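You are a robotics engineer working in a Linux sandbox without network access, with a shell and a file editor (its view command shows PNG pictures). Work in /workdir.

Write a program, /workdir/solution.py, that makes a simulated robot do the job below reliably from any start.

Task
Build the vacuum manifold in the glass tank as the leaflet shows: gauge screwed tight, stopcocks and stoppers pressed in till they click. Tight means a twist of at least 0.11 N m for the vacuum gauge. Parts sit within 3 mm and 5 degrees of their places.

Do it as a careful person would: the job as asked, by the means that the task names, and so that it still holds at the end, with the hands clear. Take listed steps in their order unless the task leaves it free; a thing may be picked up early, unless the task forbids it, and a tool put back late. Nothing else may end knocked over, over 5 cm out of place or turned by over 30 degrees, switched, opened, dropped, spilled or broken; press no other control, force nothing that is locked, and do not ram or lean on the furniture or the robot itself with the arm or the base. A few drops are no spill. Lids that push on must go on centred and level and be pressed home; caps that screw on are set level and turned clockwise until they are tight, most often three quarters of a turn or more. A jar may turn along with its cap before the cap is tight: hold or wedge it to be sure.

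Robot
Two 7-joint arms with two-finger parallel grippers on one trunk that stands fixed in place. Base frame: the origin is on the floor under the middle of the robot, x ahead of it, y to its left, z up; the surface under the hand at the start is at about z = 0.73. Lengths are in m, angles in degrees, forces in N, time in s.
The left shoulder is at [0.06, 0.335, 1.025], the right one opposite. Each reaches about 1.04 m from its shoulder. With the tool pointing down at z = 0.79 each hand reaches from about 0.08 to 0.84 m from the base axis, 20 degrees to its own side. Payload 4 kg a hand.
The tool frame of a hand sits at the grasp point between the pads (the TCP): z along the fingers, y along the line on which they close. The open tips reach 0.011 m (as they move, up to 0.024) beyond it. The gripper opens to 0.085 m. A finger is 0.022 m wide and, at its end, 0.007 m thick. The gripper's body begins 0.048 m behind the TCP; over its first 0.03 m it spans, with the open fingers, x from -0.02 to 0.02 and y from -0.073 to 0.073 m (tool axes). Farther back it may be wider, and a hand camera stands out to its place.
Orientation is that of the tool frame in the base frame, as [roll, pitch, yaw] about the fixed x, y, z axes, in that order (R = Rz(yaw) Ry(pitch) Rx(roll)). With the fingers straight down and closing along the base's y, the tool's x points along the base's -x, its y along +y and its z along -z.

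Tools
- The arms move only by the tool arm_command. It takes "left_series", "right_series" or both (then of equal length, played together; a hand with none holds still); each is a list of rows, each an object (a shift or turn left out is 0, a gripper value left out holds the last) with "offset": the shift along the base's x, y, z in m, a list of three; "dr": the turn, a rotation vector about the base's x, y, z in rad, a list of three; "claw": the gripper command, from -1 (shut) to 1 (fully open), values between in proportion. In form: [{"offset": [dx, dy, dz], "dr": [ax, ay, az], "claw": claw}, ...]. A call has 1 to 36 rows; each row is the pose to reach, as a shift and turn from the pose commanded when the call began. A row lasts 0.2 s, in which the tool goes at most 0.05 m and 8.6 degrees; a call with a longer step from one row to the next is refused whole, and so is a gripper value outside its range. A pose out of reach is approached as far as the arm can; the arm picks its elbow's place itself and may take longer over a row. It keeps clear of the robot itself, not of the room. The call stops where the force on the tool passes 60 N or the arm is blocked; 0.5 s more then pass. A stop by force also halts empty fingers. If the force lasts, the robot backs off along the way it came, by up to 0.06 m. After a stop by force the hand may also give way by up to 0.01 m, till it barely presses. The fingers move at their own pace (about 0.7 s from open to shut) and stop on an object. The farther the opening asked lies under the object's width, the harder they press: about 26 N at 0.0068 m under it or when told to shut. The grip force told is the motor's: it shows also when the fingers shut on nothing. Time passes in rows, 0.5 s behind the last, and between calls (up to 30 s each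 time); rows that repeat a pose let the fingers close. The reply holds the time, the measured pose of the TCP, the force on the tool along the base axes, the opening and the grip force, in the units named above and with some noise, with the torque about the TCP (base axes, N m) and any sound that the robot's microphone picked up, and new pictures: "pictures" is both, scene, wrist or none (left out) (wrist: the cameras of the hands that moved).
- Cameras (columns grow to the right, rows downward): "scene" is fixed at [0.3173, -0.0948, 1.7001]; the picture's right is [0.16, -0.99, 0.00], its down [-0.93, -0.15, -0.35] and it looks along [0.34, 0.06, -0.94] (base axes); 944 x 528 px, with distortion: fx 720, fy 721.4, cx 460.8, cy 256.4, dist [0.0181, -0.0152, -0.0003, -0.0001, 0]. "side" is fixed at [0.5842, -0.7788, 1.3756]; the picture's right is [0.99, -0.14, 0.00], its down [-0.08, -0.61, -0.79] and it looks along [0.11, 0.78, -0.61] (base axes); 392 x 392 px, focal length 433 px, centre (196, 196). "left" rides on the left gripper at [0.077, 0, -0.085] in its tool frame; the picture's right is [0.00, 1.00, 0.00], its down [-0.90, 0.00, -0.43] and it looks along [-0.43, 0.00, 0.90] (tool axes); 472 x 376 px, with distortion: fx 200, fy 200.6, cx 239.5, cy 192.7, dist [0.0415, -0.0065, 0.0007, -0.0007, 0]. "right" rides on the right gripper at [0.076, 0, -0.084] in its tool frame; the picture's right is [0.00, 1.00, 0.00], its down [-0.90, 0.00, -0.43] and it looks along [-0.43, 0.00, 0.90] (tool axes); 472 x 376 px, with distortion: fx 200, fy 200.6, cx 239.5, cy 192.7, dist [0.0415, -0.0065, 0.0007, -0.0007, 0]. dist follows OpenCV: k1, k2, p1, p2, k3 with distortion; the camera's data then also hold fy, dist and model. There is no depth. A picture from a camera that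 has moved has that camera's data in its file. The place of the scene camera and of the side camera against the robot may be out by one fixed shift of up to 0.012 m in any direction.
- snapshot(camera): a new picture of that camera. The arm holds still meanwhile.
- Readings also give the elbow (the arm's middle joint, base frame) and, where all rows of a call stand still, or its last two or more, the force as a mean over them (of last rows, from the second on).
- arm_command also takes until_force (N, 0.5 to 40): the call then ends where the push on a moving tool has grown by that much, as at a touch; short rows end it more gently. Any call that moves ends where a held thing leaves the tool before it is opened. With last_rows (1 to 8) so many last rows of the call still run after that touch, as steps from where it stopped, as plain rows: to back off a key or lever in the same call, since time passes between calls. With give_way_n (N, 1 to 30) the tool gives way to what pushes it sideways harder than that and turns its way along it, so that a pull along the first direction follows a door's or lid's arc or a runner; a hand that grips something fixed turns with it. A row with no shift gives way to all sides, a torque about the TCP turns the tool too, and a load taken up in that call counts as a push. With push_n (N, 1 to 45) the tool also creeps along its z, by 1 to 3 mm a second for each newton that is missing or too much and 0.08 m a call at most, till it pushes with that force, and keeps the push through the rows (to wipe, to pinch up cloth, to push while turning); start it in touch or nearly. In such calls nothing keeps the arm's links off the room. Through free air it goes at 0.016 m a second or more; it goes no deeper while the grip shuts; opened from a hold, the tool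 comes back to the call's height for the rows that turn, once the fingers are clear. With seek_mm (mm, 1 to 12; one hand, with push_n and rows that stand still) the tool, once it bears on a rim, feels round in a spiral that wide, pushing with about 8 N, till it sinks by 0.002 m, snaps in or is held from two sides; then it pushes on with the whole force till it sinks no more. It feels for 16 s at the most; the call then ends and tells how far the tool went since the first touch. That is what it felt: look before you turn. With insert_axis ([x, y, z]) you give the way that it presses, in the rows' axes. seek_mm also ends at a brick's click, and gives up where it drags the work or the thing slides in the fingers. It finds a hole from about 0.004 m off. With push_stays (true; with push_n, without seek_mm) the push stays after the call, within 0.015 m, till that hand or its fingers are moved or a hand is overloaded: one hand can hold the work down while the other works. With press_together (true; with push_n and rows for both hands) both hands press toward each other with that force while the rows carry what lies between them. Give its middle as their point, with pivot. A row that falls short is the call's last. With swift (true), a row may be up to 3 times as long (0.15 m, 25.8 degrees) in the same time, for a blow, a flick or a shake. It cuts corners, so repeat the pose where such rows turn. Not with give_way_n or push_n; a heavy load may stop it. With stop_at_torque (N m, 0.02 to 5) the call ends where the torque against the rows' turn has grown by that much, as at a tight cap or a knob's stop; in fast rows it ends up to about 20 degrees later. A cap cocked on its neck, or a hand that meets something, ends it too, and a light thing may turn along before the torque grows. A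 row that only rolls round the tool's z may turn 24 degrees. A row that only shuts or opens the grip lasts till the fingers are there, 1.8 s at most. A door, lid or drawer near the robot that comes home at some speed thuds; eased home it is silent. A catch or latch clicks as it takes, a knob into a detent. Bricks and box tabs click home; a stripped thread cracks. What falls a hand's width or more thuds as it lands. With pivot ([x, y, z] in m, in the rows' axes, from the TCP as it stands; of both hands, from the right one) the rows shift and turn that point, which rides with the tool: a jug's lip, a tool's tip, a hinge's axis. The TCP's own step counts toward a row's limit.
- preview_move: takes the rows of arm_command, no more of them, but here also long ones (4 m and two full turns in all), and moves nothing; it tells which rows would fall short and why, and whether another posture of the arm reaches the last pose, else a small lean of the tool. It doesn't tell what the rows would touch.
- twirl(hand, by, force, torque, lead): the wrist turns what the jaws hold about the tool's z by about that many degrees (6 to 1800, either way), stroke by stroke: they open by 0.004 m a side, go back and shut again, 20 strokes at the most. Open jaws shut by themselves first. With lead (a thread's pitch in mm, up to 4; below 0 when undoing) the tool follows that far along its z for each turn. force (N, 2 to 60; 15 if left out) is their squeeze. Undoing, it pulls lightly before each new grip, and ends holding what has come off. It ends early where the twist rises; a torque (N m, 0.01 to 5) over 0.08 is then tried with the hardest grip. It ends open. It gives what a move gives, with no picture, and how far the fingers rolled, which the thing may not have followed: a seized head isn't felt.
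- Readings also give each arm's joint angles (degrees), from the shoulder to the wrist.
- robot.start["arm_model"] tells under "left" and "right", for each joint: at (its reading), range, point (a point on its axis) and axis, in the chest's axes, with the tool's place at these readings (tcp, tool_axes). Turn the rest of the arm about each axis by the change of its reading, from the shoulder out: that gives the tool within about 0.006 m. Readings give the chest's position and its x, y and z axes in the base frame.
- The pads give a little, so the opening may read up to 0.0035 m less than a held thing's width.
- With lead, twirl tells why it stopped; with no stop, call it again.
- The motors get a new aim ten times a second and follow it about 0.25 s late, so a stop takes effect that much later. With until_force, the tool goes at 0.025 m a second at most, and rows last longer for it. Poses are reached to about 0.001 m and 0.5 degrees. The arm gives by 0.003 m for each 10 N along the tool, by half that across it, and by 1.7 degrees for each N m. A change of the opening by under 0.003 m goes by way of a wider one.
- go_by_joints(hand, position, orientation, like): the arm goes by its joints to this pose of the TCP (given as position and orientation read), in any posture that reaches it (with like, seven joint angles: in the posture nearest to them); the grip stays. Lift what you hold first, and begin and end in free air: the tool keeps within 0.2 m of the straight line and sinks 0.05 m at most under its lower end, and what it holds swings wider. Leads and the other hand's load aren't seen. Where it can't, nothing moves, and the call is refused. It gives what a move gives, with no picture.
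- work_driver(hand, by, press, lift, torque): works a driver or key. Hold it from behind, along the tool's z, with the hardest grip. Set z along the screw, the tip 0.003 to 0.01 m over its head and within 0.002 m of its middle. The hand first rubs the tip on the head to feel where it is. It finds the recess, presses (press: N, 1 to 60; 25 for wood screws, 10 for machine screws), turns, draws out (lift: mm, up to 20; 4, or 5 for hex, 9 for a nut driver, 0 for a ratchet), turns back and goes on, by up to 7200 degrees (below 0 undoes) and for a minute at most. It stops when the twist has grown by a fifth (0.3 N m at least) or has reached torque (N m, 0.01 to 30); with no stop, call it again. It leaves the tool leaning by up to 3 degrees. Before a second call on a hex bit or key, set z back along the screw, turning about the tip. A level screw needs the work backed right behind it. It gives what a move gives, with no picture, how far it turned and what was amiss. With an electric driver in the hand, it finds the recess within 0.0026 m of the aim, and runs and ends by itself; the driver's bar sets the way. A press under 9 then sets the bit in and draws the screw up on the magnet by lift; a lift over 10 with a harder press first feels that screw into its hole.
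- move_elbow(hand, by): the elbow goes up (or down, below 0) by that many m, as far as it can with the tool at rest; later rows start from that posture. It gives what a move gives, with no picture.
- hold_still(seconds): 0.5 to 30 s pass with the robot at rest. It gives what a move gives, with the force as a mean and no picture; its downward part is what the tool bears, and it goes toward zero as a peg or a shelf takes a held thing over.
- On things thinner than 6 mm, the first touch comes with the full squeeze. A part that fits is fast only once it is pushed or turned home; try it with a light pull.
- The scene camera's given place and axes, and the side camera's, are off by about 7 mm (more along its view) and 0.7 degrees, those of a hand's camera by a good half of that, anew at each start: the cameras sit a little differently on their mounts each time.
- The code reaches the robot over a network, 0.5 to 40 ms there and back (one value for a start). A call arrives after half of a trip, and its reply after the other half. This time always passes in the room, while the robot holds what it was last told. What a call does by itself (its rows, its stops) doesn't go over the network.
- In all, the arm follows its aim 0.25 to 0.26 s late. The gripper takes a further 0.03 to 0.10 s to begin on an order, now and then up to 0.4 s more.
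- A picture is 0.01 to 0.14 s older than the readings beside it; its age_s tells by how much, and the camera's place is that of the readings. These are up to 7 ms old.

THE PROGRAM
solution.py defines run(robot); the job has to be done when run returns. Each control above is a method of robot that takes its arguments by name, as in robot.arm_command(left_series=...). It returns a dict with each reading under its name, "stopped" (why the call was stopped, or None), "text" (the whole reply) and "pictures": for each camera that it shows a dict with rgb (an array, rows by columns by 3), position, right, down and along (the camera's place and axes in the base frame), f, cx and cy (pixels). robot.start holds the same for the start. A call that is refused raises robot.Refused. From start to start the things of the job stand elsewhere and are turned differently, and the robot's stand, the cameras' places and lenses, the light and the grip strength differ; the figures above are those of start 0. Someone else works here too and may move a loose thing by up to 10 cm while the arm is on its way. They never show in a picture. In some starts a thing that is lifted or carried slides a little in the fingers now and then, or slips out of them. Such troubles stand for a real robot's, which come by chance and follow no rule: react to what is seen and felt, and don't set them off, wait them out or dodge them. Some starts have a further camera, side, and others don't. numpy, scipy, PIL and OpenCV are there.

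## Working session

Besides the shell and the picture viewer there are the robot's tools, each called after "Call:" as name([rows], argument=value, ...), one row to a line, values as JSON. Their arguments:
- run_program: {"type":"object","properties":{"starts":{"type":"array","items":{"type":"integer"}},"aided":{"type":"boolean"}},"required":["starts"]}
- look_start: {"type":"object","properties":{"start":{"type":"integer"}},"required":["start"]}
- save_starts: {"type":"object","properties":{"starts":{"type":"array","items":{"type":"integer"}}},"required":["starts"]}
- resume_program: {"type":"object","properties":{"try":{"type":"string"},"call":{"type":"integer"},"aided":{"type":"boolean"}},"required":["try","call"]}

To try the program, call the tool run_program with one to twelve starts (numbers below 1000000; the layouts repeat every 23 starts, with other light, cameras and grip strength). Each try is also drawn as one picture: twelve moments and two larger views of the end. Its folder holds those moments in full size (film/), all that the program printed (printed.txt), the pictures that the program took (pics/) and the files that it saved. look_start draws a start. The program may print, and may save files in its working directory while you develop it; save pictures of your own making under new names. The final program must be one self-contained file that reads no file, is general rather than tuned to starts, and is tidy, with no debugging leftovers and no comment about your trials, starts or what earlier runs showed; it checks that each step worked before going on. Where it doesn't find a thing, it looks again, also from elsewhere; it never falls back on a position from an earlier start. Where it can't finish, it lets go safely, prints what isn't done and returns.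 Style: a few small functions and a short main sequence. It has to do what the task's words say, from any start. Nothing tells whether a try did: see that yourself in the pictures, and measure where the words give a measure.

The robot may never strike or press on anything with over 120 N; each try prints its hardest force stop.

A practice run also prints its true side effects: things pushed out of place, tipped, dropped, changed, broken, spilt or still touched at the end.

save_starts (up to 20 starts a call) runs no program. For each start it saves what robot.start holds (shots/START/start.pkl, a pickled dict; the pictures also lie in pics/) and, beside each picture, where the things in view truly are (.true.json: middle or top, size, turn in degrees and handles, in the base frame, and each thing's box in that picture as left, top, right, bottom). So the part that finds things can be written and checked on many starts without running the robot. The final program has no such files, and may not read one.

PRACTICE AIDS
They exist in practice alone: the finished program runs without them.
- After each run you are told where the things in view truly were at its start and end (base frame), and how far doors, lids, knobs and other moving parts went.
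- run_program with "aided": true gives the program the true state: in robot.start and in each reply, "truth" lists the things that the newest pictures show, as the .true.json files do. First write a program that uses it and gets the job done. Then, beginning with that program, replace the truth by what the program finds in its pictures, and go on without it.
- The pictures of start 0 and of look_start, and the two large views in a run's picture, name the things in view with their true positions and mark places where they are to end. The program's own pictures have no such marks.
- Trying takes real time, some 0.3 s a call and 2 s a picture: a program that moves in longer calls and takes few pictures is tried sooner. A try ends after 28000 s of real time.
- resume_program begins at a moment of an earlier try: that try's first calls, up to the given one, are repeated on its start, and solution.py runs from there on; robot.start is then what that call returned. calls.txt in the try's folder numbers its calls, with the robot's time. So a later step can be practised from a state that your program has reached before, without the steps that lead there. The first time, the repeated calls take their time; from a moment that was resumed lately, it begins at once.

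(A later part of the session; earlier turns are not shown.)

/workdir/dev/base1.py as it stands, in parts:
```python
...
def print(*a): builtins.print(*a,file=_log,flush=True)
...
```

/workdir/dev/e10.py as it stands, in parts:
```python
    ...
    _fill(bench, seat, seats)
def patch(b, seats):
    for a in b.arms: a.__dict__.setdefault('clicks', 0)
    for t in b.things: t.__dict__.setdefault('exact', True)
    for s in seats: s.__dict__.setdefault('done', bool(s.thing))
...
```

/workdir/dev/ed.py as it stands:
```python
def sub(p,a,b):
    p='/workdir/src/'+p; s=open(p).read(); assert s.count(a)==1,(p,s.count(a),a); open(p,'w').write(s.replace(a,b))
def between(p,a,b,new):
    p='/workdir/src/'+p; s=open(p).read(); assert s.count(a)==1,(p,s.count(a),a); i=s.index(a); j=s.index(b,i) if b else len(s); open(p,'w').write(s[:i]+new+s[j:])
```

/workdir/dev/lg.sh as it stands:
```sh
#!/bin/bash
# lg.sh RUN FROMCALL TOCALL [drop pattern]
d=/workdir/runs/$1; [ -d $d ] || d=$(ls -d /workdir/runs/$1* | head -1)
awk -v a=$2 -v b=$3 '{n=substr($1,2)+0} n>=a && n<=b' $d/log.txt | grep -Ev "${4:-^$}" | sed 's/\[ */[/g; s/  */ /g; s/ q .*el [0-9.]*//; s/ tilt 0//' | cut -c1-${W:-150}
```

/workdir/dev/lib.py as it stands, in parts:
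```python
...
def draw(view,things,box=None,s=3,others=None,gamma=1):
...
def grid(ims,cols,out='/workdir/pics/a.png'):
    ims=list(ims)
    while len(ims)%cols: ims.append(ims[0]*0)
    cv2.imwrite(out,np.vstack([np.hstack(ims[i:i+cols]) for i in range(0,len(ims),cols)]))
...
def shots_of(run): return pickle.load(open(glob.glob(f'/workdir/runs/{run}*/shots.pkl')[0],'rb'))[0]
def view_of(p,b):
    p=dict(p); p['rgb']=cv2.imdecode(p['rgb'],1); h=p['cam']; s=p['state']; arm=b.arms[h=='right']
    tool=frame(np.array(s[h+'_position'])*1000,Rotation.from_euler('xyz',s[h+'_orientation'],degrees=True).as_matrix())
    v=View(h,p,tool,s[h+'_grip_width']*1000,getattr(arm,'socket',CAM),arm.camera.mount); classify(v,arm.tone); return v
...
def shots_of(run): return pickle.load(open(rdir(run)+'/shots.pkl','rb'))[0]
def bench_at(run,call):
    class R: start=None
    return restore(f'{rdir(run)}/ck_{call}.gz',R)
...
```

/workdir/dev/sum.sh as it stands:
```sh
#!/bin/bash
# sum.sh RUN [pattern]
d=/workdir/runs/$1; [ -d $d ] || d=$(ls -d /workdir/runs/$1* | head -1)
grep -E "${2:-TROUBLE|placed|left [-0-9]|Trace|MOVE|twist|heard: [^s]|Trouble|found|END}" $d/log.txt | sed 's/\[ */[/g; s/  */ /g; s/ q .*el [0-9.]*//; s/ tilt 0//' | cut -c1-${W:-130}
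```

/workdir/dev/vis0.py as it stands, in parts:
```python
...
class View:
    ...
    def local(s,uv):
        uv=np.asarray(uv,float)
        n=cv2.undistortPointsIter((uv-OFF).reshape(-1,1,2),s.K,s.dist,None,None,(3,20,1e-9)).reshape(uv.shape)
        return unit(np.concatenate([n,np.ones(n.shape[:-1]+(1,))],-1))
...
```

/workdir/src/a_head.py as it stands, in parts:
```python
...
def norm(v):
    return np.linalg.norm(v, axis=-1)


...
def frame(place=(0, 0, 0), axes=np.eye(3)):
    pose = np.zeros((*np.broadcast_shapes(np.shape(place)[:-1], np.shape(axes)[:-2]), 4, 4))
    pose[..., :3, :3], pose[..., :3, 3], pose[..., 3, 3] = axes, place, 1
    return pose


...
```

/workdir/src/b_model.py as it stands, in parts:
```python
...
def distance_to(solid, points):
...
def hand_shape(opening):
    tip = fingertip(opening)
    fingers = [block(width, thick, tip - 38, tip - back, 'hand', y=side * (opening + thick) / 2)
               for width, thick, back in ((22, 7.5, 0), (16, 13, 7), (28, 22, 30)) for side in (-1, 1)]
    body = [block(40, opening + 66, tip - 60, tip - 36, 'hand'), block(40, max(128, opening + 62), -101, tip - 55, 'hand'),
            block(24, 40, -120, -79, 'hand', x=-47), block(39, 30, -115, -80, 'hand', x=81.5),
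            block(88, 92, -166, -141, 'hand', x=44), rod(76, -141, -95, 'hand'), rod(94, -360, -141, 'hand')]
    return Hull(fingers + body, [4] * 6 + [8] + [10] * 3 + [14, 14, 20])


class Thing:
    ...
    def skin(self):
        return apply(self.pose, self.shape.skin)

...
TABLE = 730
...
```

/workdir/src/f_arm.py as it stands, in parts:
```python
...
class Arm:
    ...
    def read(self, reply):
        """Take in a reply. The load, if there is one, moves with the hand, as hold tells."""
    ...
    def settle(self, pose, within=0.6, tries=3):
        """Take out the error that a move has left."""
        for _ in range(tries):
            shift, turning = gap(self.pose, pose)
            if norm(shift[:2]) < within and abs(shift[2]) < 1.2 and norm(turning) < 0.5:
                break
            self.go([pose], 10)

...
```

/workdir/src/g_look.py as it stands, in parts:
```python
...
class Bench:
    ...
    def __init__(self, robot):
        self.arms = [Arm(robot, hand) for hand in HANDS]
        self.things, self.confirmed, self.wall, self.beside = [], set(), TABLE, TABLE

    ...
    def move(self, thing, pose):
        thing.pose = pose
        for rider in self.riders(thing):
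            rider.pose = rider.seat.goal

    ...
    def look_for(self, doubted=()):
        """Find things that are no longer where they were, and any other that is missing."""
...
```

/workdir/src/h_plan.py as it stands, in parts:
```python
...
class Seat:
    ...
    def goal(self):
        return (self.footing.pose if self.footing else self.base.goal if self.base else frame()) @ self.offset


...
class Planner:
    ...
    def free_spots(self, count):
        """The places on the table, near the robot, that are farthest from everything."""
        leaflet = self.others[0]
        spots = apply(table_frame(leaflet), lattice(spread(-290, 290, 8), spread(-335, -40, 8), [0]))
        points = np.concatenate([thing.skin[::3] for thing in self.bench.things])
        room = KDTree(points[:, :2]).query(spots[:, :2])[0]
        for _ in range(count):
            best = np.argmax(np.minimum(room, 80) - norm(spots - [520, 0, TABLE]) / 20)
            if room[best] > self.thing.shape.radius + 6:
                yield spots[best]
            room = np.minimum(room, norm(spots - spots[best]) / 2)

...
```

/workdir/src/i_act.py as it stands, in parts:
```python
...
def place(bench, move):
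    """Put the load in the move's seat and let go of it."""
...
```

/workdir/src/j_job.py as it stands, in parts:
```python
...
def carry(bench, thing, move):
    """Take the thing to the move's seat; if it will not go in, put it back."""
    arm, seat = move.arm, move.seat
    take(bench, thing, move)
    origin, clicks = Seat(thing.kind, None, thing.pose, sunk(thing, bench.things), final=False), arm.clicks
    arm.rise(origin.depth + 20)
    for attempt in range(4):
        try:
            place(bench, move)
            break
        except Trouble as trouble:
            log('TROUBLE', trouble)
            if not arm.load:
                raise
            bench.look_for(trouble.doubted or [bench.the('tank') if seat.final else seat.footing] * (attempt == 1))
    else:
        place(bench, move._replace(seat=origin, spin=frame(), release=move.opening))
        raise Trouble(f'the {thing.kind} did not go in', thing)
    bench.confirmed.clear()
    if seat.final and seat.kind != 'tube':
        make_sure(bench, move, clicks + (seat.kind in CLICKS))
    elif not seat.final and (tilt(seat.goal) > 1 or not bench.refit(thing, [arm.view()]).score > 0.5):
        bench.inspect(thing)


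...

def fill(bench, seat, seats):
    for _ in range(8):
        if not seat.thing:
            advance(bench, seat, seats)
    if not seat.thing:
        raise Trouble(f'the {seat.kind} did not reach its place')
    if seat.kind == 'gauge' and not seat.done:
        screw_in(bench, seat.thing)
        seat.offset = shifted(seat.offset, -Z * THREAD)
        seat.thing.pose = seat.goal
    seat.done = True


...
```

```bash
cd /workdir; bash dev/lg.sh 035_start7 322 432 'snap|preview' | cut -c1-165 | head -110
```

```text
[322 558] MOVE gauge [578.5 1.7 748.9] 90 right 10.9 lean 90 open 59.7 59.7 to (None, array([498. , -53.6, 748.8]), 90)
[323 564] r arm 23 p [592.5 1.5 866.9] w 60.0 F [-0.6, 0.6, 0.4] Mz -0.01
[324 564] seen * gauge 0.62 was 0.61 [0.4 -0.3 -0.7] 0.8 T[-0.9 0.2 0.5] tilt 90
[325 565] r arm 5 p [592.2 1.6 801.4] w 60.8 F [0.2, -0.7, 0.0] Mz 0.01
[326 565] seen * gauge 0.64 was 0.61 [0.4 -0. -1.1] -0.3 T[-1.2 0.4 1.7] tilt 90
[327 567] r arm 3 p [593.8 2.1 788.8] w 60.8 F [0.9, 0.9, -0.5] Mz 0.02
[328 569] r arm 9 until_force=4 p [592.7 1.3 759.1] w 60.8 F [0.0, 0.2, 0.5] Mz -0.04
[329 570] r arm 1 p [592.6 1.3 759.3] w 37.4 F [-1.4, -0.7, 0.0] Mz 0.04
[330 571] r arm 3 p [593.3 1.4 781. ] w 37.4 F [0.2, -0.2, -1.2] Mz 0.03
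[331 574] r arm 9 p [520.9 -77. 885.9] w 37.4 F [1.2, 0.4, -0.2] Mz -0.01
[332 574] hold gauge 0.57 change [-0. -0. 0.1] [0. 0. 0.] was T[-0.4 0.5 1.1] tilt 90 is T[-0.4 0.6 1.2] tilt 90
[333 578] r arm 6 until_force=7 p [521.9 -78.4 792. ] w 37.4 F [-0.3, -0.4, -1.3] Mz 0.0
[334 578] hold gauge 0.54 change [0. -0. 0.1] [-0. 0. -0.] was T[-0.4 1. 2.1] tilt 90 is T[-0.4 0.9 2.2] tilt 90
[335 580] r arm 3 until_force=7 p [523.9 -75.2 773.6] w 37.4 F [-0.7, -0.5, 1.3] Mz -0.04 stopped in row 3 (right hand): the force on the tool changed
[335 580] TROUBLE the right hand was stopped on its way
[337 584] r arm 15 p [329.5 -459.9 1010.3] w 37.4 F [-0.2, -0.3, -1.1] Mz 0.01
[338 588] l arm 14 p [594.4 25. 908.1] w 82.4 F [0.2, 0.2, 0.2] Mz 0.03
[341 589] l arm 5 p [492.5 26.9 905.6] w 82.4 F [0.5, 0.2, -0.9] Mz 0.03
[344 592] l arm 9 p [503.6 -103.3 903. ] w 82.4 F [0.6, -0.5, -0.2] Mz 0.0
[347 595] l arm 7 p [707. -138.2 864.2] w 82.4 F [-0.8, 0.4, -0.2] Mz 0.0
[350 598] l arm 13 p [670.8 329.9 903.8] w 82.4 F [-1.1, 1.0, 0.3] Mz -0.04
[353 600] l arm 8 p [430.4 349.3 906.7] w 82.4 F [-0.5, 0.5, 0.0] Mz -0.02
[356 602] l arm 6 p [530.9 272.4 903.1] w 82.4 F [-0.5, 0.5, -0.2] Mz -0.03
[359 606] l arm 16 p [815.2 333.1 906.1] w 82.4 F [-0.1, -1.0, -0.7] Mz -0.01
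[362 610] l arm 17 p [465.3 -182. 870.8] w 82.4 F [1.1, 0.4, 0.4] Mz -0.04
[365 613] l arm 9 p [766.3 -264.5 862.3] w 82.4 F [0.0, -0.5, 0.1] Mz -0.04
[368 616] l arm 13 p [701.1 138.6 873.7] w 82.4 F [0.0, 0.1, -0.7] Mz 0.01
[371 618] l arm 5 p [704.5 34.9 906.5] w 82.4 F [-0.9, 0.1, -0.9] Mz -0.02
[374 623] l arm 22 p [426.8 230.2 908.7] w 82.4 F [-0.2, -0.8, 0.0] Mz -0.02
[377 626] l arm 11 p [381.5 -161.5 908. ] w 82.4 F [-0.2, -0.3, 0.0] Mz -0.02
[378 626] found stopper [512.3 -88.1 738.9] 90 0.72 None T[-0.3 -0.9 0.1] tilt 90
[379 635] l arm 17 p [330.9 461.3 1008.8] w 82.4 F [0.6, 0.2, 0.1] Mz -0.04
[380 638] r arm 13 p [522.2 -77.4 886.7] w 37.4 F [0.1, -0.3, -0.4] Mz -0.02
[381 638] hold gauge 0.61 change [-0.1 -0. -0. ] [0. 0.2 -0. ] was T[-0.6 0.9 1.4] tilt 91 is T[-0.7 0.9 1.4] tilt 91
[382 643] r arm 6 until_force=7 p [521.9 -77.7 791.2] w 37.4 F [0.0, 1.3, -0.2] Mz 0.0
[383 643] hold gauge 0.54 change [-0. -0. 0.1] [-0. 0.1 0. ] was T[-0.5 0.3 2.1] tilt 90 is T[-0.5 0.3 2.2] tilt 90
[384 645] r arm 3 until_force=7 p [522.5 -76.5 770.3] w 37.4 F [0.4, -0.4, 4.8] Mz -0.01
[384 645] aim gauge [498. -53.6 748.8] 0
[385 646] r arm 2 p [523. -76.6 770.1] w 37.4 F [0.5, -1.6, 17.1] Mz 0.05
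[386 647] r arm 2 p [523.4 -76.6 770.2] w 37.4 F [-1.5, -2.0, 26.6] Mz 0.0
[387 648] r arm 2 p [523.4 -76.5 770.2] w 37.4 F [-1.1, -2.9, 37.7] Mz -0.04
[388 648] r arm 3 until_force=2.5 p [523.8 -76.6 770.7] w 37.4 F [-0.7, -0.8, 3.1] Mz 0.01 stopped in row 2 (right hand): the force on the tool change
[389 650] r arm 11 until_force=2.5 p [524.4 -76.7 770.9] w 37.4 F [-0.6, 0.0, 0.8] Mz 0.02 stopped in row 3 (right hand): the force on the tool change
[389 650] left 9.7 off [2.8 0.4] 0
[390 651] r arm 4 p [523.6 -76.2 780.9] w 37.4 F [-0.3, 0.4, -1.0] Mz -0.03
[390 651] TROUBLE the gauge did not go in
[391 652] r arm 4 p [521. -76.9 886.6] w 37.4 F [-0.4, 0.1, -0.3] Mz 0.01
[392 652] hold gauge 0.61 change [-0.1 -0. -0. ] [0. 0.1 -0. ] was T[-0.5 0.6 1.8] tilt 90 is T[-0.6 0.7 1.8] tilt 90
[393 657] r arm 6 until_force=7 p [521.7 -77.9 790.6] w 37.4 F [-0.5, 0.3, -1.1] Mz -0.01
[394 657] hold gauge 0.54 change [0. 0. 0.1] [-0. 0. -0.] was T[-0.4 0.6 1.8] tilt 90 is T[-0.4 0.6 1.8] tilt 90
[395 659] r arm 3 until_force=7 p [522.2 -77.6 770.3] w 37.4 F [-0.7, -0.5, 3.6] Mz 0.04
[395 659] aim gauge [498. -53.6 748.8] 0
[396 660] r arm 2 p [523. -77.5 770.1] w 37.4 F [-1.4, -3.0, 15.6] Mz 0.04
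[397 661] r arm 2 p [523.5 -77.6 770. ] w 37.4 F [-2.9, -4.9, 26.6] Mz 0.07
[398 662] r arm 2 p [523.5 -77.6 769.9] w 37.4 F [-1.5, -7.7, 36.0] Mz 0.14
[399 663] r arm 10 until_force=2.5 p [523.7 -77.3 770.5] w 37.4 F [-0.1, 0.7, 3.2] Mz 0.01 stopped in row 3 (right hand): the force on the tool change
[399 663] left 9.2 off [2.2 -0.3] 0
[400 665] r arm 4 p [524. -77.4 779.9] w 37.4 F [0.1, 0.1, -0.1] Mz -0.01
[400 665] TROUBLE the gauge did not go in
[401 666] r arm 4 p [521.1 -77.6 887.7] w 37.4 F [-1.1, 0.1, -0.8] Mz -0.04
[402 666] hold gauge 0.58 change [-0.1 -0. -0. ] [0. 0.1 0. ] was T[-0.8 1.3 1.8] tilt 90 is T[-0.8 1.4 1.8] tilt 90
[403 671] r arm 6 until_force=7 p [522.2 -76.9 790.3] w 37.4 F [-0.3, 0.1, -0.3] Mz 0.0
[404 671] hold gauge 0.51 change [0. -0. 0.] [0. 0. 0.] was T[-0.9 0.7 2.2] tilt 90 is T[-0.9 0.7 2.2] tilt 90
[405 673] r arm 3 until_force=7 p [521.7 -76. 770.5] w 37.4 F [-1.1, 0.2, 3.8] Mz 0.0
[405 673] aim gauge [498. -53.6 748.8] 0
[406 674] r arm 2 p [523.2 -75.8 770. ] w 37.4 F [-1.1, -1.3, 14.3] Mz 0.01
[407 675] r arm 2 p [523.3 -76. 770.1] w 37.4 F [-1.3, -0.4, 24.7] Mz -0.02
[408 676] r arm 2 p [521.6 -76. 770. ] w 37.4 F [-2.3, -0.1, 35.5] Mz -0.04
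[409 677] r arm 10 until_force=2.5 p [522.1 -76. 770.6] w 37.4 F [-0.1, -1.7, 1.9] Mz 0.01 stopped in row 2 (right hand): the force on the tool change
[409 677] left 9.2 off [0.6 0.9] 0
[410 678] r arm 4 p [522.6 -76. 779.8] w 37.4 F [0.7, -0.1, -0.3] Mz -0.01
[410 678] TROUBLE the gauge did not go in
[411 680] r arm 9 p [592.4 1.5 886.9] w 37.4 F [0.4, 0.4, -0.6] Mz 0.0
[412 680] hold gauge 0.56 change [-0.1 -0. 0. ] [0. 0. -0.] was T[-1.4 0.6 1.8] tilt 89 is T[-1.5 0.6 1.8] tilt 89
[413 685] r arm 6 until_force=7 p [592. 1.9 791.4] w 37.4 F [0.1, -0.2, 0.3] Mz 0.02
[414 685] hold gauge 0.61 change [-0.1 0. -0. ] [-0. 0. -0.] was T[-1.1 0.1 2.3] tilt 89 is T[-1.1 0.1 2.3] tilt 89
[415 687] r arm 3 until_force=7 p [591.9 1.9 767.3] w 37.4 F [0.4, -0.9, -0.4] Mz 0.01
[415 687] aim gauge [559.2 1.7 747.1] 0
[416 688] r arm 3 until_force=7 p [596.3 1.4 760.6] w 37.4 F [-0.6, -0.7, -0.1] Mz -0.01
[417 690] r arm 8 until_force=2.5 p [589.5 2. 760.2] w 37.4 F [0.3, 0.0, -0.3] Mz -0.01
[417 690] dab 0 [0.3 0.3 -4.2] [0.1 0.1 -0. ]
[418 691] r arm 3 until_force=2.5 p [589.6 2.1 759.5] w 37.4 F [0.6, 0.5, -0.4] Mz 0.02 stopped in row 2 (right hand): the force on the tool changed
[418 691] left -0.4 off [-2.5 0.4] 0
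[419 692] r arm 1 p [589.6 2.1 759.5] w 60.2 F [-0.3, -0.1, -0.3] Mz 0.0
[420 694] r arm 5 p [589.7 1.9 804.3] w 60.2 F [-0.8, 0.9, 0.1] Mz 0.0
[420 694] TROUBLE the gauge did not go in
[422 695] r arm 4 p [599.6 -2.1 874.9] w 60.2 F [0.0, 0.0, 0.3] Mz -0.01
[425 703] r arm 35 p [598.3 -22.2 873.8] w 60.2 F [-0.2, 0.6, 0.6] Mz -0.01
[428 707] r arm 16 p [579. -4.7 862.1] w 60.2 F [-0.4, 0.4, 0.3] Mz -0.01
[431 710] r arm 9 p [587.9 -10.3 859. ] w 60.2 F [0.1, -0.4, 0.0] Mz -0.01
[432 710] found gauge [575.6 0.5 748.4] 90 0.44 [-1.1 -2.7 1.2] T[-0.6 1.5 0.6] tilt 90
[432 710] CHECKPOINT 432
```

```bash
cd /workdir; bash dev/lg.sh 035_start14 630 704 'preview' | cut -c1-175 | grep -vE "^\[[0-9 ]*\] [lr] arm [0-9]+ p .*Mz [-0-9.]*$" | head -70
```

```text
[630 1034] r arm 9 until_force=2.5 p [652.3 -63.7 960. ] w 18.1 F [-0.8, 0.0, -0.7] Mz -0.01
[630 1034] dab 0 [-0.1 -0.6 -4.2] [0.1 0. 0. ]
[631 1035] r arm 5 until_force=2.5 p [653. -64.5 957.6] w 18.1 F [0.7, -0.2, 0.7] Mz -0.01 heard: snap stopped in row 5 (right hand): the force on the
[631 1035] left 0.4 off [0.1 -0.8] 5
[634 1038] snap 120 right
[634 1038] placed stopper 0.69 True [0.2 -0.2 0. ] [0. 0. 0.] T?
[634 1038] CHECKPOINT 634
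[635 1038] MOVE stopper [751.4 -44.1 739.3] 0 right 17.8 lean 25 open 39.8 39.8 to (None, array([495.4, -156.3, 730. ]), 0)
[637 1047] snap 121 right
[637 1047] seen * stopper 0.9 was 0.86 [0. -0.4 0. ] 0.0 T?
[639 1050] snap 122 right
[639 1050] seen * stopper 0.8 was 0.86 [-0.4 -0.8 0. ] 0.0 T?
[642 1053] r arm 5 until_force=4 p [751.2 -53.2 774.5] w 39.2 F [1.9, 0.2, -1.8] Mz 0.04 stopped in row 3 (right hand): the force on the tool changed
[643 1054] TROUBLE the fingers met something on their way to the stopper
[646 1057] snap 123 right
[649 1059] snap 124 right
[652 1064] snap 125 right
[652 1064] found stopper [751.5 -44.7 739.3] 0 0.85 [0.5 0.6 0. ] T?
[652 1064] CHECKPOINT 652
[653 1064] MOVE stopper [751.5 -44.7 739.3] 0 right 17.8 lean 25 open 39.8 39.8 to (None, array([495.4, -156.3, 730. ]), 0)
[655 1078] snap 126 right
[655 1078] seen * stopper 0.82 was 0.85 [-0.5 0.2 0. ] 0.0 T?
[657 1080] snap 127 right
[657 1080] seen * stopper 0.77 was 0.85 [0.4 -0.6 0. ] 0.0 T?
[659 1083] r arm 6 until_force=4 p [750.6 -54.3 773.2] w 39.1 F [0.9, 0.8, -0.2] Mz 0.03 stopped in row 3 (right hand): the force on the tool changed
[660 1084] TROUBLE the fingers met something on their way to the stopper
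[663 1087] snap 128 right
[666 1088] snap 129 right
[669 1094] snap 130 right
[669 1094] found stopper [751.5 -44.7 739.3] 0 0.82 [0. 0.4 0. ] T?
[669 1094] CHECKPOINT 669
[670 1094] MOVE stopper [751.5 -44.7 739.3] 0 right 17.8 lean 25 open 39.8 39.8 to (None, array([495.4, -156.3, 730. ]), 0)
[672 1107] snap 131 right
[672 1107] seen * stopper 0.87 was 0.82 [-0.1 0.4 0. ] 0.0 T?
[674 1110] snap 132 right
[674 1110] seen * stopper 0.8 was 0.82 [-0.1 -0.6 0. ] 0.0 T?
[676 1113] r arm 5 until_force=4 p [751.7 -53.5 764.2] w 39.4 F [3.1, 1.0, -1.2] Mz 0.04 stopped in row 5 (right hand): the force on the tool changed
[677 1114] TROUBLE the fingers met something on their way to the stopper
[680 1117] snap 133 right
[683 1119] snap 134 right
[686 1125] snap 135 right
[686 1125] found stopper [751.6 -44.5 739.3] 0 0.83 [0.4 0.3 0. ] T?
[686 1125] CHECKPOINT 686
[687 1125] MOVE stopper [751.6 -44.5 739.3] 0 right 17.8 lean 25 open 39.8 39.8 to (None, array([495.4, -156.3, 730. ]), 0)
[689 1139] snap 136 right
[689 1139] seen * stopper 0.82 was 0.83 [-0.3 0.4 0. ] 0.0 T?
[691 1142] snap 137 right
[691 1142] seen * stopper 0.81 was 0.83 [0.1 -1. 0. ] 0.0 T?
[693 1145] r arm 5 until_force=4 p [751.6 -52.8 762.4] w 39.6 F [3.0, 0.2, 0.6] Mz 0.04 stopped in row 5 (right hand): the force on the tool changed
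[699 1156] snap 138 right
[699 1156] hold stopper 0.16 slid 0.65 3.5 TAKEN change [-2.4 0. -1.9] [0. -5.1 0. ] was T? is T?
[700 1160] r arm 7 until_force=7 p [493.7 -149.3 788.3] w 17.6 F [0.0, -1.1, -0.8] Mz -0.04
[701 1160] snap 139 right
[701 1160] hold stopper 0.68 change [-0. 0. -0.] [-0. -0. -0.] was T? is T?
[702 1162] r arm 3 until_force=7 p [493.3 -148.6 765. ] w 17.6 F [-0.1, -0.3, 0.0] Mz 0.02
[702 1162] aim stopper [495.4 -156.3 730. ] 5
```

```bash
cd /workdir; sed -n 1,80p dev/lib.py; bash dev/sum.sh 035_start7 'found' | head -40; bash dev/sum.sh 035_start14 'MOVE' | cut -c1-150 | head -30
```

```text
import pickle,glob,json,time,sys,os
import numpy as np,cv2
for f in sorted(glob.glob('/workdir/src/[a-y]_*.py')): exec(compile(open(f).read(),f,'exec'))
np.set_printoptions(precision=2,suppress=True,linewidth=200)
NAME={'manifold tank':'tank','collecting rack':'rack','tank gasket':'gasket','manifold cover':'cover','collecting tube':'tube','vacuum gauge':'gauge','stopcock':'stopcock','cartridge stopper':'stopper'}
def truth(n):
    out={}
    for f in sorted(glob.glob(f'/workdir/shots/{n%23}/pics/*.true.json')):
        for t in json.load(open(f))['things']: out[(t['name'],tuple(t['centre']))]=t
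    return list(out.values())
def tthing(t):
    k=NAME.get(t['name'],t['name'].split()[0]); R=turn(Z*t['yaw'])
    return Thing(k,frame(np.array(t['centre'])*1000-R@(SHAPES[k].middle-Y*2.7*(k=='stopcock')),R))
def load(run,tags=('survey',)):
    shots,log=pickle.load(open(f'/workdir/runs/{run}/shots.pkl','rb'))
    mk=lambda p,m:View(p['cam'],p,frame(np.array(p['state'][p['cam']+'_position'])*1000,Rotation.from_euler('xyz',p['state'][p['cam']+'_orientation'],degrees=True).as_matrix()),p['state'][p['cam']+'_grip_width']*1000,m)
    V=[mk(p,np.zeros(6)) for p in shots if p['tag']=='survey']
    mounts,cloud=calibrate(V)
    V=[mk(p,mounts[p['cam']]) for p in shots if p['tag']=='survey']
    return V,mounts,cloud,[(p,mk(p,mounts[p['cam']])) for p in shots if p['tag']!='survey' and p['cam'] in HANDS]
def draw(view,things,box=None,s=3,others=None,gamma=1):
    im=view.rgb[...,::-1]
    x0,y0,x1,y1=box or (0,0,472,376)
    M=np.float32([[s,0,(0.5-x0)*s-0.5],[0,s,(0.5-y0)*s-0.5]])
    im=cv2.warpAffine(im,M,(int((x1-x0)*s),int((y1-y0)*s)),flags=cv2.INTER_CUBIC); im=(255*(im/255.)**gamma).astype(np.uint8)
    for t in things:
        P=apply(t.pose,t.shape.outline(local(t.pose,view.eye))[0]); P=P[~hidden(view.eye,P,others or things)]
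        for u in view.pixels(P)@M[:,:2].T+M[:,2]:
            if abs(u).max()<5000: cv2.circle(im,(int(round(u[0])),int(round(u[1]))),1 if s>2.5 else 0,(0,0,255),-1)
    return im
def crop(view,thing,size=300,pad=1.15,things=None,gamma=1,show=True):
    c=view.pixels(thing.middle); r=max(8,pad*thing.shape.radius*200/local(view.pose,thing.middle)[2])
    return cv2.resize(draw(view,[thing] if show else [],(c[0]-r,c[1]-r,c[0]+r,c[1]+r),size/2/r,things,gamma),(size,size))
def best_views(V,t,n):
    ok=[v for v in V if v.sees(v.pixels(apply(t.pose,t.shape.skin[::7]))).mean()>0.9]
    return sorted(ok,key=lambda v:norm(v.eye-t.middle))[:n]
def grid(ims,cols,out='/workdir/pics/a.png'):
    ims=list(ims)
    while len(ims)%cols: ims.append(ims[0]*0)
    cv2.imwrite(out,np.vstack([np.hstack(ims[i:i+cols]) for i in range(0,len(ims),cols)]))
CAM=frame((77, 0, -85), np.array([[0, 1, 0], [-0.9026, 0, -0.4306], [-0.4306, 0, 0.9026]]).T)
def pics_of(run):
    shots,extra=pickle.load(open(f'/workdir/runs/{run}/shots.pkl','rb')); out=[]
    for p in shots:
        h=p['cam']; p['rgb']=cv2.imdecode(p['rgb'],1); st=p['state']
        if h+'_position' in st: out.append((h,p,frame(np.array(st[h+'_position'])*1000,Rotation.from_euler('xyz',st[h+'_orientation'],degrees=True).as_matrix()),st[h+'_grip_width']*1000))
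        else: out.append((h,p,frame(np.array(p['position'])*1000,np.column_stack([p[k] for k in('right','down','along')]))@inv(CAM),85))
    return out,extra
def load2(run,n=None):
    P,extra=pics_of(run)
    V=[View(*p,CAM,np.zeros(6)) for p in P[:12]]; cloud=calibrate(V); mounts={v.hand:v.mount for v in V}
    V=[View(*p,CAM,mounts[p[0]]) for p in P[:n]]
    tone={h:usual_table_tone([v for v in V[:12] if v.hand==h]) for h in HANDS}
    for v in V: classify(v,tone[v.hand])
    return V,find_leaflet(V[:12],cloud)

_d=open('/workdir/dev/debug.py').read()
exec(_d[_d.index('class _P'):]); _calls=[0]
def log(*a): pass
def tdiff(t): return ''
def shots_of(run): return pickle.load(open(glob.glob(f'/workdir/runs/{run}*/shots.pkl')[0],'rb'))[0]
def view_of(p,b):
    p=dict(p); p['rgb']=cv2.imdecode(p['rgb'],1); h=p['cam']; s=p['state']; arm=b.arms[h=='right']
    tool=frame(np.array(s[h+'_position'])*1000,Rotation.from_euler('xyz',s[h+'_orientation'],degrees=True).as_matrix())
    v=View(h,p,tool,s[h+'_grip_width']*1000,getattr(arm,'socket',CAM),arm.camera.mount); classify(v,arm.tone); return v
def rdir(run): return sorted(glob.glob(f'/workdir/runs/{run}*'),key=len)[0]
def shots_of(run): return pickle.load(open(rdir(run)+'/shots.pkl','rb'))[0]
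def bench_at(run,call):
    class R: start=None
    return restore(f'{rdir(run)}/ck_{call}.gz',R)
def first_bench(run): return bench_at(run,sorted(int(f.split('ck_')[1][:-3]) for f in glob.glob(rdir(run)+'/ck_*'))[0])[0]
def true_of(p,thing):
    same=[t for t in p['state'].get('truth',[]) if NAME.get(t['name'],t['name'].split()[0])==thing.kind]
    mid=apply(thing.pose,thing.shape.middle-Y*2.7*(thing.kind=='stopcock'))
    t=min(same,key=lambda t:norm(np.array(t['centre'])*1000-mid),default=None)
    return (np.array(t['centre'])*1000-mid,t) if t and norm(np.array(t['centre'])*1000-mid)<30 else (None,None)
def recal(run,n=21):
    """bench of an old run with the mounts worked out anew"""
    S=shots_of(run); b=first_bench(run); old=[a.camera.mount for a in b.arms]
    for a in b.arms: a.camera.mount=np.zeros(6); a.socket=CAM
[57 83] found tank [694.9 36.1 778. ] 0 0.85 None T[0.1 -0.1 0. ] dyaw 0.1
[57 83] found gasket [520.2 27. 735.5] 0 0.77 None T[-0.2 -0. -0.5] dyaw -0.0
[57 83] found cover [520. -194.8 739. ] 0 0.76 None T[-0. -0.2 0. ] dyaw 0.0
[57 83] found parts stand [679.7 -198.4 737.5] 0 0.75 None 
[57 83] found rack [537.8 229.8 769.8] 0 0.73 None T[0.2 0.2 0.2] dyaw -0.4
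[57 83] found tube stand [698.2 245.7 743.5] 0 0.61 None 
[57 83] found stopcock [452.5 6.4 746.5] 0 0.83 None T[-0.4 -0.1 -0.5] dyaw 1.5
[57 83] found stopper [595.2 -161.1 739.3] 0 0.79 None T?
[57 83] found stopper [823.4 -262. 739.3] 0 0.79 None T?
[57 83] found orange [597.7 267.1 764.9] 0 0.77 None T[0.3 -0.1 0.1]
[57 83] found stopper [788.3 -218.3 739.3] 0 0.75 None T?
[57 83] found stopcock [581.6 -207. 746.5] 0 0.75 None T[0.9 -0.3 -0.5] dyaw 11.7
[57 83] found yellow [439.5 159.3 764.9] 0 0.75 None T[-0.5 0.7 0.1]
[57 83] found purple [603.6 156.1 764.9] 0 0.7 None T[0.4 -0.1 0.1]
[57 83] found stopcock [439.7 -147.4 746.5] 0 0.72 None T?
[57 83] found tube [670.3 227. 771. ] 0 0.67 None T[-0.3 0. 0. ]
[57 83] found green [593.7 319. 764.9] 0 0.66 None T[0.3 0. 0.1]
[57 83] found stopcock [454.7 -204.3 746.5] 0 0.66 None T?
[57 83] found gauge [578.5 1.6 748.4] 88 0.63 None T[-0.5 0.4 0.6] tilt 90
[57 83] found tube [671. 191. 771.] 0 0.58 None T[0. 0. 0.]
[57 83] found tube [669.8 263.1 771. ] 0 0.53 None T[0.2 -0.1 0. ]
[57 83] found tube [669.3 299.1 771. ] 0 0.4 None T[-0.3 -0.1 0. ]
[69 131] found gauge [578.5 1.7 748.9] 90 0.61 [-0. 0.3 1.1] T[-0.5 0.3 0.1] tilt 90
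[109 191] found tube [669. 298.7 771. ] 0 0.53 [-0.3 -0.4 0. ] T[-0. 0.3 0. ]
[378 626] found stopper [512.3 -88.1 738.9] 90 0.72 None T[-0.3 -0.9 0.1] tilt 90
[432 710] found gauge [575.6 0.5 748.4] 90 0.44 [-1.1 -2.7 1.2] T[-0.6 1.5 0.6] tilt 90
[468 780] found gauge [514.7 75.9 748.8] 91 0.61 [-0. 0.7 0.3] T[0.3 0.1 0.2] tilt 90
[71 127] MOVE purple [752. 6.1 764.9] 0 right 8.0 lean 16 open 41.4 41.4 to ('parts stand', array([641.9, -201.5, 736.7]), 0)
[95 188] MOVE stopcock [766. -212.1 737.9] 91 rightPINCH15 10.7 lean 126 open 37 37 to (None, array([465.6, -241.3, 738. ]), 91)
[129 246] MOVE rack [488.3 202.8 769.8] 0 left 2.2 lean 8 open 36 36 to seat
[147 283] MOVE tube [665.2 130.7 771. ] 0 left 6.1 lean 0 open 38 21 to seat
[166 314] MOVE tube [667. 202.6 771. ] 0 left 9.8 lean 16 open 38 21 to seat
[192 349] MOVE tube [666.1 166.7 771. ] 0 left 2.5 lean 0 open 38 38 to seat
[213 376] MOVE tube [667.8 238.7 771. ] 0 left 4.4 lean 8 open 38 38 to seat
[237 413] MOVE gasket [520.2 -23. 735.5] 0 left 3.3 lean 0 open 82 82 to seat
[262 455] MOVE cover [542.9 -304.8 739. ] 0 right 2.6 lean 0 open 82 82 to seat
[283 494] MOVE gauge [802.9 -318.3 750. ] 0 right 2.1 lean 8 open 59.7 59.7 to seat
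[348 627] MOVE stopcock [526.4 -154.1 746.5] 0 right 2.0 lean 8 open 36.5 36.5 to seat
[368 660] MOVE stopcock [661.5 -364.4 746.5] 0 right 9.4 lean 8 open 36.5 36.5 to seat
[388 694] MOVE stopcock [778.2 -262.3 746.5] 0 right 7.6 lean 8 open 36.5 36.5 to seat
[412 726] MOVE stopcock [455.4 -227.9 737.2] 91 right 22.4 lean 45 open 36.5 36.5 to ('parts stand', array([644. , -237.1, 736.7])
[442 771] MOVE stopcock [644.2 -236.4 753.2] 0 right 5.5 lean 0 open 36.5 36.5 to seat
[475 818] MOVE orange [604. 135.7 764.9] 0 left 0.9 lean 0 open 41.4 41.4 to seat
[499 846] MOVE green [560.9 127.3 764.9] 0 left 2.2 lean 8 open 41.4 41.4 to seat
[523 883] MOVE purple [641.5 -201.1 771.6] 0 right 0.8 lean 0 open 41.4 41.4 to seat
[546 911] MOVE yellow [576. 30.9 764.9] 0 right 1.2 lean 0 open 41.4 41.4 to seat
[574 957] MOVE stopper [460.1 -133. 739.3] 0 left 3.0 lean 0 open 39.8 39.8 to seat
[592 980] MOVE stopper [577.6 -173.2 739.3] 0 left 5.2 lean 8 open 39.8 39.8 to seat
[613 1011] MOVE stopper [758. -119. 739.3] 0 right 4.5 lean 8 open 39.8 39.8 to seat
[635 1038] MOVE stopper [751.4 -44.1 739.3] 0 right 17.8 lean 25 open 39.8 39.8 to (None, array([495.4, -156.3, 730. ]), 0)
[653 1064] MOVE stopper [751.5 -44.7 739.3] 0 right 17.8 lean 25 open 39.8 39.8 to (None, array([495.4, -156.3, 730. ]), 0)
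[670 1094] MOVE stopper [751.5 -44.7 739.3] 0 right 17.8 lean 25 open 39.8 39.8 to (None, array([495.4, -156.3, 730. ]), 0)
[687 1125] MOVE stopper [751.6 -44.5 739.3] 0 right 17.8 lean 25 open 39.8 39.8 to (None, array([495.4, -156.3, 730. ]), 0)
[709 1168] MOVE stopper [495.1 -156.1 739.3] 0 right 2.4 lean 0 open 39.8 39.8 to seat
```

```bash
cd /workdir; cat > dev/t62.py <<'E'
exec(open('/workdir/dev/lib.py').read())
b,seats=bench_at('035_start14',634); S=shots_of('035_start14')
p=S[122]; s=p['state']; h='right'
tool=frame(np.array(s[h+'_position'])*1000,Rotation.from_euler('xyz',s[h+'_orientation'],degrees=True).as_matrix())
print(tool)
for pos in ([751.2,-53.2,774.5],[751.7,-53.5,764.2],[751.6,-52.8,762.4],[751.6,-52.8,752]):
    T=frame(pos,tool[:3,:3]); H=hand_shape(40)
    out=[]
    for t in b.things:
        P=local(T,t.skin); d=np.array([distance_to(s,P) for s in H.solids]); i,j=np.unravel_index(np.argmin(d),d.shape)
        if d.min()<25: out.append((t.kind,round(d.min(),1),int(i),P[j].round()))
    print(pos,out)
v=[view_of(S[i],b) for i in (121,122,123,125)]
grid([draw(x,[],s=1.6) for x in v],2)
E
python3 dev/t62.py; ls runs/035_start14/film | head -20
```

```text
[[ -0.    -1.    -0.   751.7 ]
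 [ -0.91   0.     0.42 -52.4 ]
 [ -0.42   0.    -0.91 787.9 ]
 [  0.     0.     0.     1.  ]]
[751.2, -53.2, 774.5] [('leaflet', np.float64(9.4), 7, array([ 23., -71., -27.])), ('rack', np.float64(13.1), 7, array([ 22.,  75., -25.])), ('tank', np.float64(1.6), 7, array([-18.,  66., -35.])), ('gasket', np.float64(1.7), 7, array([-19.,  66., -48.])), ('cover', np.float64(1.5), 7, array([-19.,  66., -53.])), ('stopper', np.float64(11.8), 0, array([ 5., -9., 26.])), ('yellow', np.float64(24.2), 7, array([  -1.,   88., -103.])), ('stopcock', np.float64(24.5), 7, array([-20.,  88., -67.])), ('tube', np.float64(23.8), 7, array([ 21.,  88., -60.])), ('tube', np.float64(23.7), 7, array([ -3.,  88., -33.])), ('stopcock', np.float64(24.8), 7, array([  8.,  89., -80.]))]
[751.7, -53.5, 764.2] [('leaflet', np.float64(3.7), 7, array([ 21., -67., -30.])), ('rack', np.float64(11.0), 7, array([ 14.,  75., -32.])), ('tank', np.float64(2.1), 7, array([-17.,  66., -34.])), ('gasket', np.float64(2.2), 7, array([-20.,  66., -59.])), ('cover', np.float64(2.1), 7, array([-20.,  66., -64.])), ('stopper', np.float64(10.9), 1, array([-2.,  9., 18.])), ('tube', np.float64(24.3), 7, array([ 20.,  88., -61.])), ('tube', np.float64(24.2), 7, array([ -4.,  88., -34.]))]
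[751.6, -52.8, 762.4] [('leaflet', np.float64(3.0), 7, array([ 21., -67., -32.])), ('rack', np.float64(10.9), 7, array([ 10.,  75., -33.])), ('tank', np.float64(2.0), 7, array([-17.,  66., -36.])), ('gasket', np.float64(2.1), 7, array([-20.,  66., -61.])), ('cover', np.float64(2.0), 7, array([-20.,  66., -66.])), ('stopper', np.float64(11.0), 1, array([-2.,  9., 16.])), ('tube', np.float64(24.2), 7, array([ 20.,  88., -63.])), ('tube', np.float64(24.1), 7, array([ -3.,  88., -34.]))]
[751.6, -52.8, 752] [('leaflet', np.float64(-1.2), 7, array([ 16., -63., -34.])), ('rack', np.float64(10.8), 7, array([-16.,  75., -32.])), ('tank', np.float64(2.0), 7, array([-20.,  66., -32.])), ('gasket', np.float64(2.2), 7, array([-17.,  66., -73.])), ('cover', np.float64(2.1), 7, array([-17.,  66., -79.])), ('stopper', np.float64(11.0), 1, array([-7.,  9.,  7.])), ('tube', np.float64(24.2), 7, array([ 20.,  88., -63.])), ('tube', np.float64(24.1), 7, array([ -2.,  88., -32.]))]
00_0s.png
01_39s.png
02_68s.png
03_165s.png
04_237s.png
05_294s.png
06_406s.png
07_506s.png
08_699s.png
09_961s.png
10_1071s.png
11_1219s.png
```

View /workdir/pics/a.png

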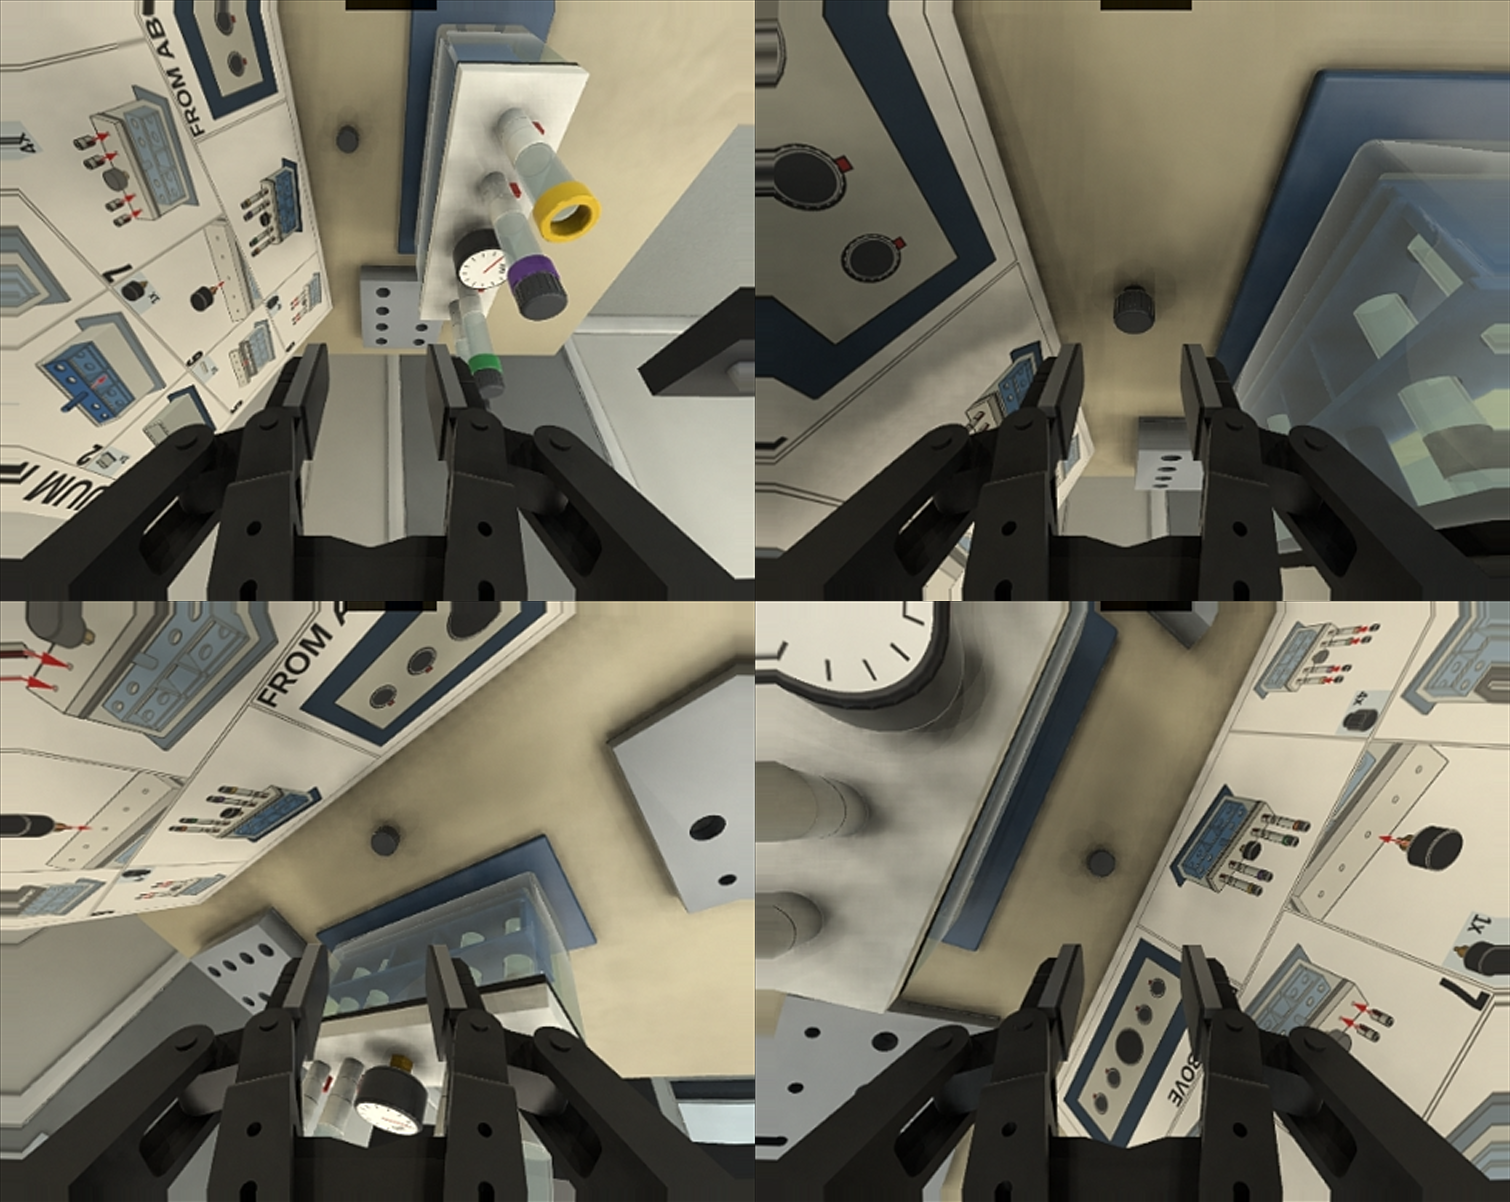

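```bash
cd /workdir; cat dev/p2.py dev/two.sh 2>/dev/null || cat two.sh; cat > /tmp/p.py <<'E'
import sys; sys.path.insert(0,'/workdir/dev')
from ed import *
sub('b_model.py',"max(128, opening + 62)","max(132, opening + 62)")
sub('f_arm.py',"if norm(shift[:2]) < within and abs(shift[2]) < 1.2 and norm(turning) < 0.5:","if norm(shift[:2]) < within and abs(shift[2]) < 1.2 and norm(turning) < 0.5 or norm(self.force) > 7:")
sub('j_job.py',"""def fill(bench, seat, seats):
""","""def fill(bench, seat, seats):
    if seat.kind == 'gauge':
        bench.look_for()
""")
E
python3 /tmp/p.py
```

```text
from p1 import *
import lib
out=[]
def mock_carry(b,t,m):
    t.pose=m.seat.goal@m.spin
    if m.seat.final: m.seat.thing=t; t.pose=m.seat.goal; t.seat=m.seat
def mlog(*a):
    if a[0]=='MOVE':
        k=a[1]; rest=a[-1]
        if rest!='seat' or a[5]>7.5: out.append(f"{k[:3]+k[-2:]}{np.int_(a[2][:2])}{'/%d'%a[3] if a[3] else ''}:{a[4][0]+a[4][4:].lstrip('t')+' '*(len(a[4])>5)}{a[5]:.0f}/{a[7]}"+('' if rest=='seat' else f">{(rest[0] or 'table')[:5]}{rest[2] or ''}"))
    if a[0]=='TROUBLE': out.append('!'+str(a[1]))
lib.carry=mock_carry; lib.log=mlog; lib.feasible=lambda *a:True; lib.screw_in=lambda b,g:out.append('screw%s%d/%d'%((lambda a,p:(a.hand[0],len(p),180-tilt(p[0])))(*strokes(b,g))))
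Bench.look_for=lambda s,d=():None; Bench.inspect=lambda s,t:None
def scene(n):
    b=bench_of(n)
    if n==19: b.things.append(Thing('stopcock',frame((727,121,737.5),turn(Z*12)@turn(Y*-88)@turn(Z*0))))
    return b
if __name__=='__main__':
  for n in map(int,sys.argv[1:]):
    b=scene(n); t0=time.time(); out.clear(); seats=leaflet_seats(b.the('tank'))
    try:
        clear_the_way(b,seats); out.append('|')
        for seat in seats:
            try: persist(b,fill,seat,seats,tries=1)
            except Trouble as e:
                t=[t for t in b.loose() if t.kind==seat.kind]
                if t: t=t[0]
                else: t=Thing(seat.kind,seat.goal); b.things.append(t)
                t.pose=seat.goal; t.seat=seat; seat.thing=t
    except Trouble as e: out.append(str(e))
    print(n,f'{time.time()-t0:.0f}s',*out,flush=True)
cd /workdir/dev; S=$1; shift; L=("$@"); h=$(( (${#L[@]}+1)/2 )); export OMP_NUM_THREADS=1 OPENBLAS_NUM_THREADS=1
(python3 $S "${L[@]:0:$h}" > /tmp/a.txt 2>&1 &  python3 $S "${L[@]:$h}" > /tmp/b.txt 2>&1; wait); cat /tmp/a.txt /tmp/b.txt | sed 's/array//g; s/np.float64//g; s/\[ /[/g; s/  */ /g' | cut -c1-600
```

```bash
cd /workdir; cat > /tmp/p.py <<'E'
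import sys; sys.path.insert(0,'/workdir/dev')
from ed import *
sub('g_look.py',"self.things, self.confirmed, self.wall, self.beside = [], set(), TABLE, TABLE","self.things, self.confirmed, self.blocked, self.wall, self.beside = [], set(), [], TABLE, TABLE")
sub('h_plan.py',"points = np.concatenate([thing.skin[::3] for thing in self.bench.things])","points = np.vstack([thing.skin[::3] for thing in self.bench.things] + self.bench.blocked)")
sub('j_job.py',"    for attempt in range(4):\n        try:\n            place(bench, move)","    for attempt in range(4 if seat.base else 1):\n        try:\n            place(bench, move)")
sub('j_job.py',"""    else:
        place(bench, move._replace(seat=origin""","""    else:
        bench.blocked.append(seat.goal[:3, 3])
        place(bench, move._replace(seat=origin""")
E
python3 /tmp/p.py; sed -i "s/^def patch(b, seats):/def patch(b, seats):\n    b.__dict__.setdefault('blocked', [])/" dev/debug.py; cat dev/p1.py | head -30
```

```text
from lib import *
class R:
    start=pickle.load(open('/workdir/shots/6/start.pkl','rb'))
def bench_of(n):
    b=Bench(R); sc=pickle.load(open(f'scenes/{n}.pkl','rb')); b.things=[Thing('leaflet',sc[0][1],LEAFLET)]+[Thing(k,p) for k,p in sc[1:]]
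    b.wall,b.beside=surroundings(b.things[0]); t=b.the('tank'); y=[x for x in truth(n) if x['name']=='manifold tank'][0]['yaw']
    if abs((bearing(t.pose[:3,0])-y+180)%360-180)>90: t.pose=t.pose@frame(axes=turn(Z*180))
    return b
def seats_of(tank):
    rack=Seat('rack',tank,frame(Z*4),92); gasket=Seat('gasket',tank,frame(Z*90),6); cover=Seat('cover',gasket,frame(Z*6),5)
    cocks=[Seat('stopcock',cover,frame((x,0,9)),9) for x in PORTS]; carts=[Seat(k,c,frame(Z*23),10) for k,c in zip(CARTRIDGES,cocks)]
    return [rack,*[Seat('tube',rack,frame((x,0,4)),42,12) for x in PORTS],gasket,cover,Seat('gauge',cover,frame(Z*10),8),*cocks,*carts,*[Seat('stopper',c,frame(Z*63),7) for c in carts]]
def show(m,t):
    if m is None: return f'{t.kind[:3]+t.kind[-2:]}:NONE{np.int_(t.middle[:2])}/{tilt(t.pose):.0f}'
    return f"{t.kind[:3]+t.kind[-2:]}:{m.arm.hand[0]}{m.cost:.0f}/{180-tilt(m.grasp):.0f}"
if __name__=='__main__':
  for n in map(int,sys.argv[1:]):
    b=bench_of(n); t0=time.time(); out=[]; used=[]
    for seat in seats_of(b.the('tank')):
        ts=[t for t in b.things if t.kind==seat.kind and t not in used]
        if not ts: out.append('missing'); b.things.append(Thing(seat.kind,seat.goal)); used.append(b.things[-1]); continue
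        t=ts[0]; m=next(Planner(b,t).moves(seat,0),None); out.append(show(m,t)); t.pose=seat.goal; seat.thing=t; used.append(t)
    print(n,f'{time.time()-t0:.0f}s',*out,flush=True)
```

```bash
cd /workdir/dev; time bash two.sh p2.py $(seq 0 22)
```

```text
Still running in the background as job /tmp/bash_jobs.1000/ad76e037f5af (pid 6700).
```

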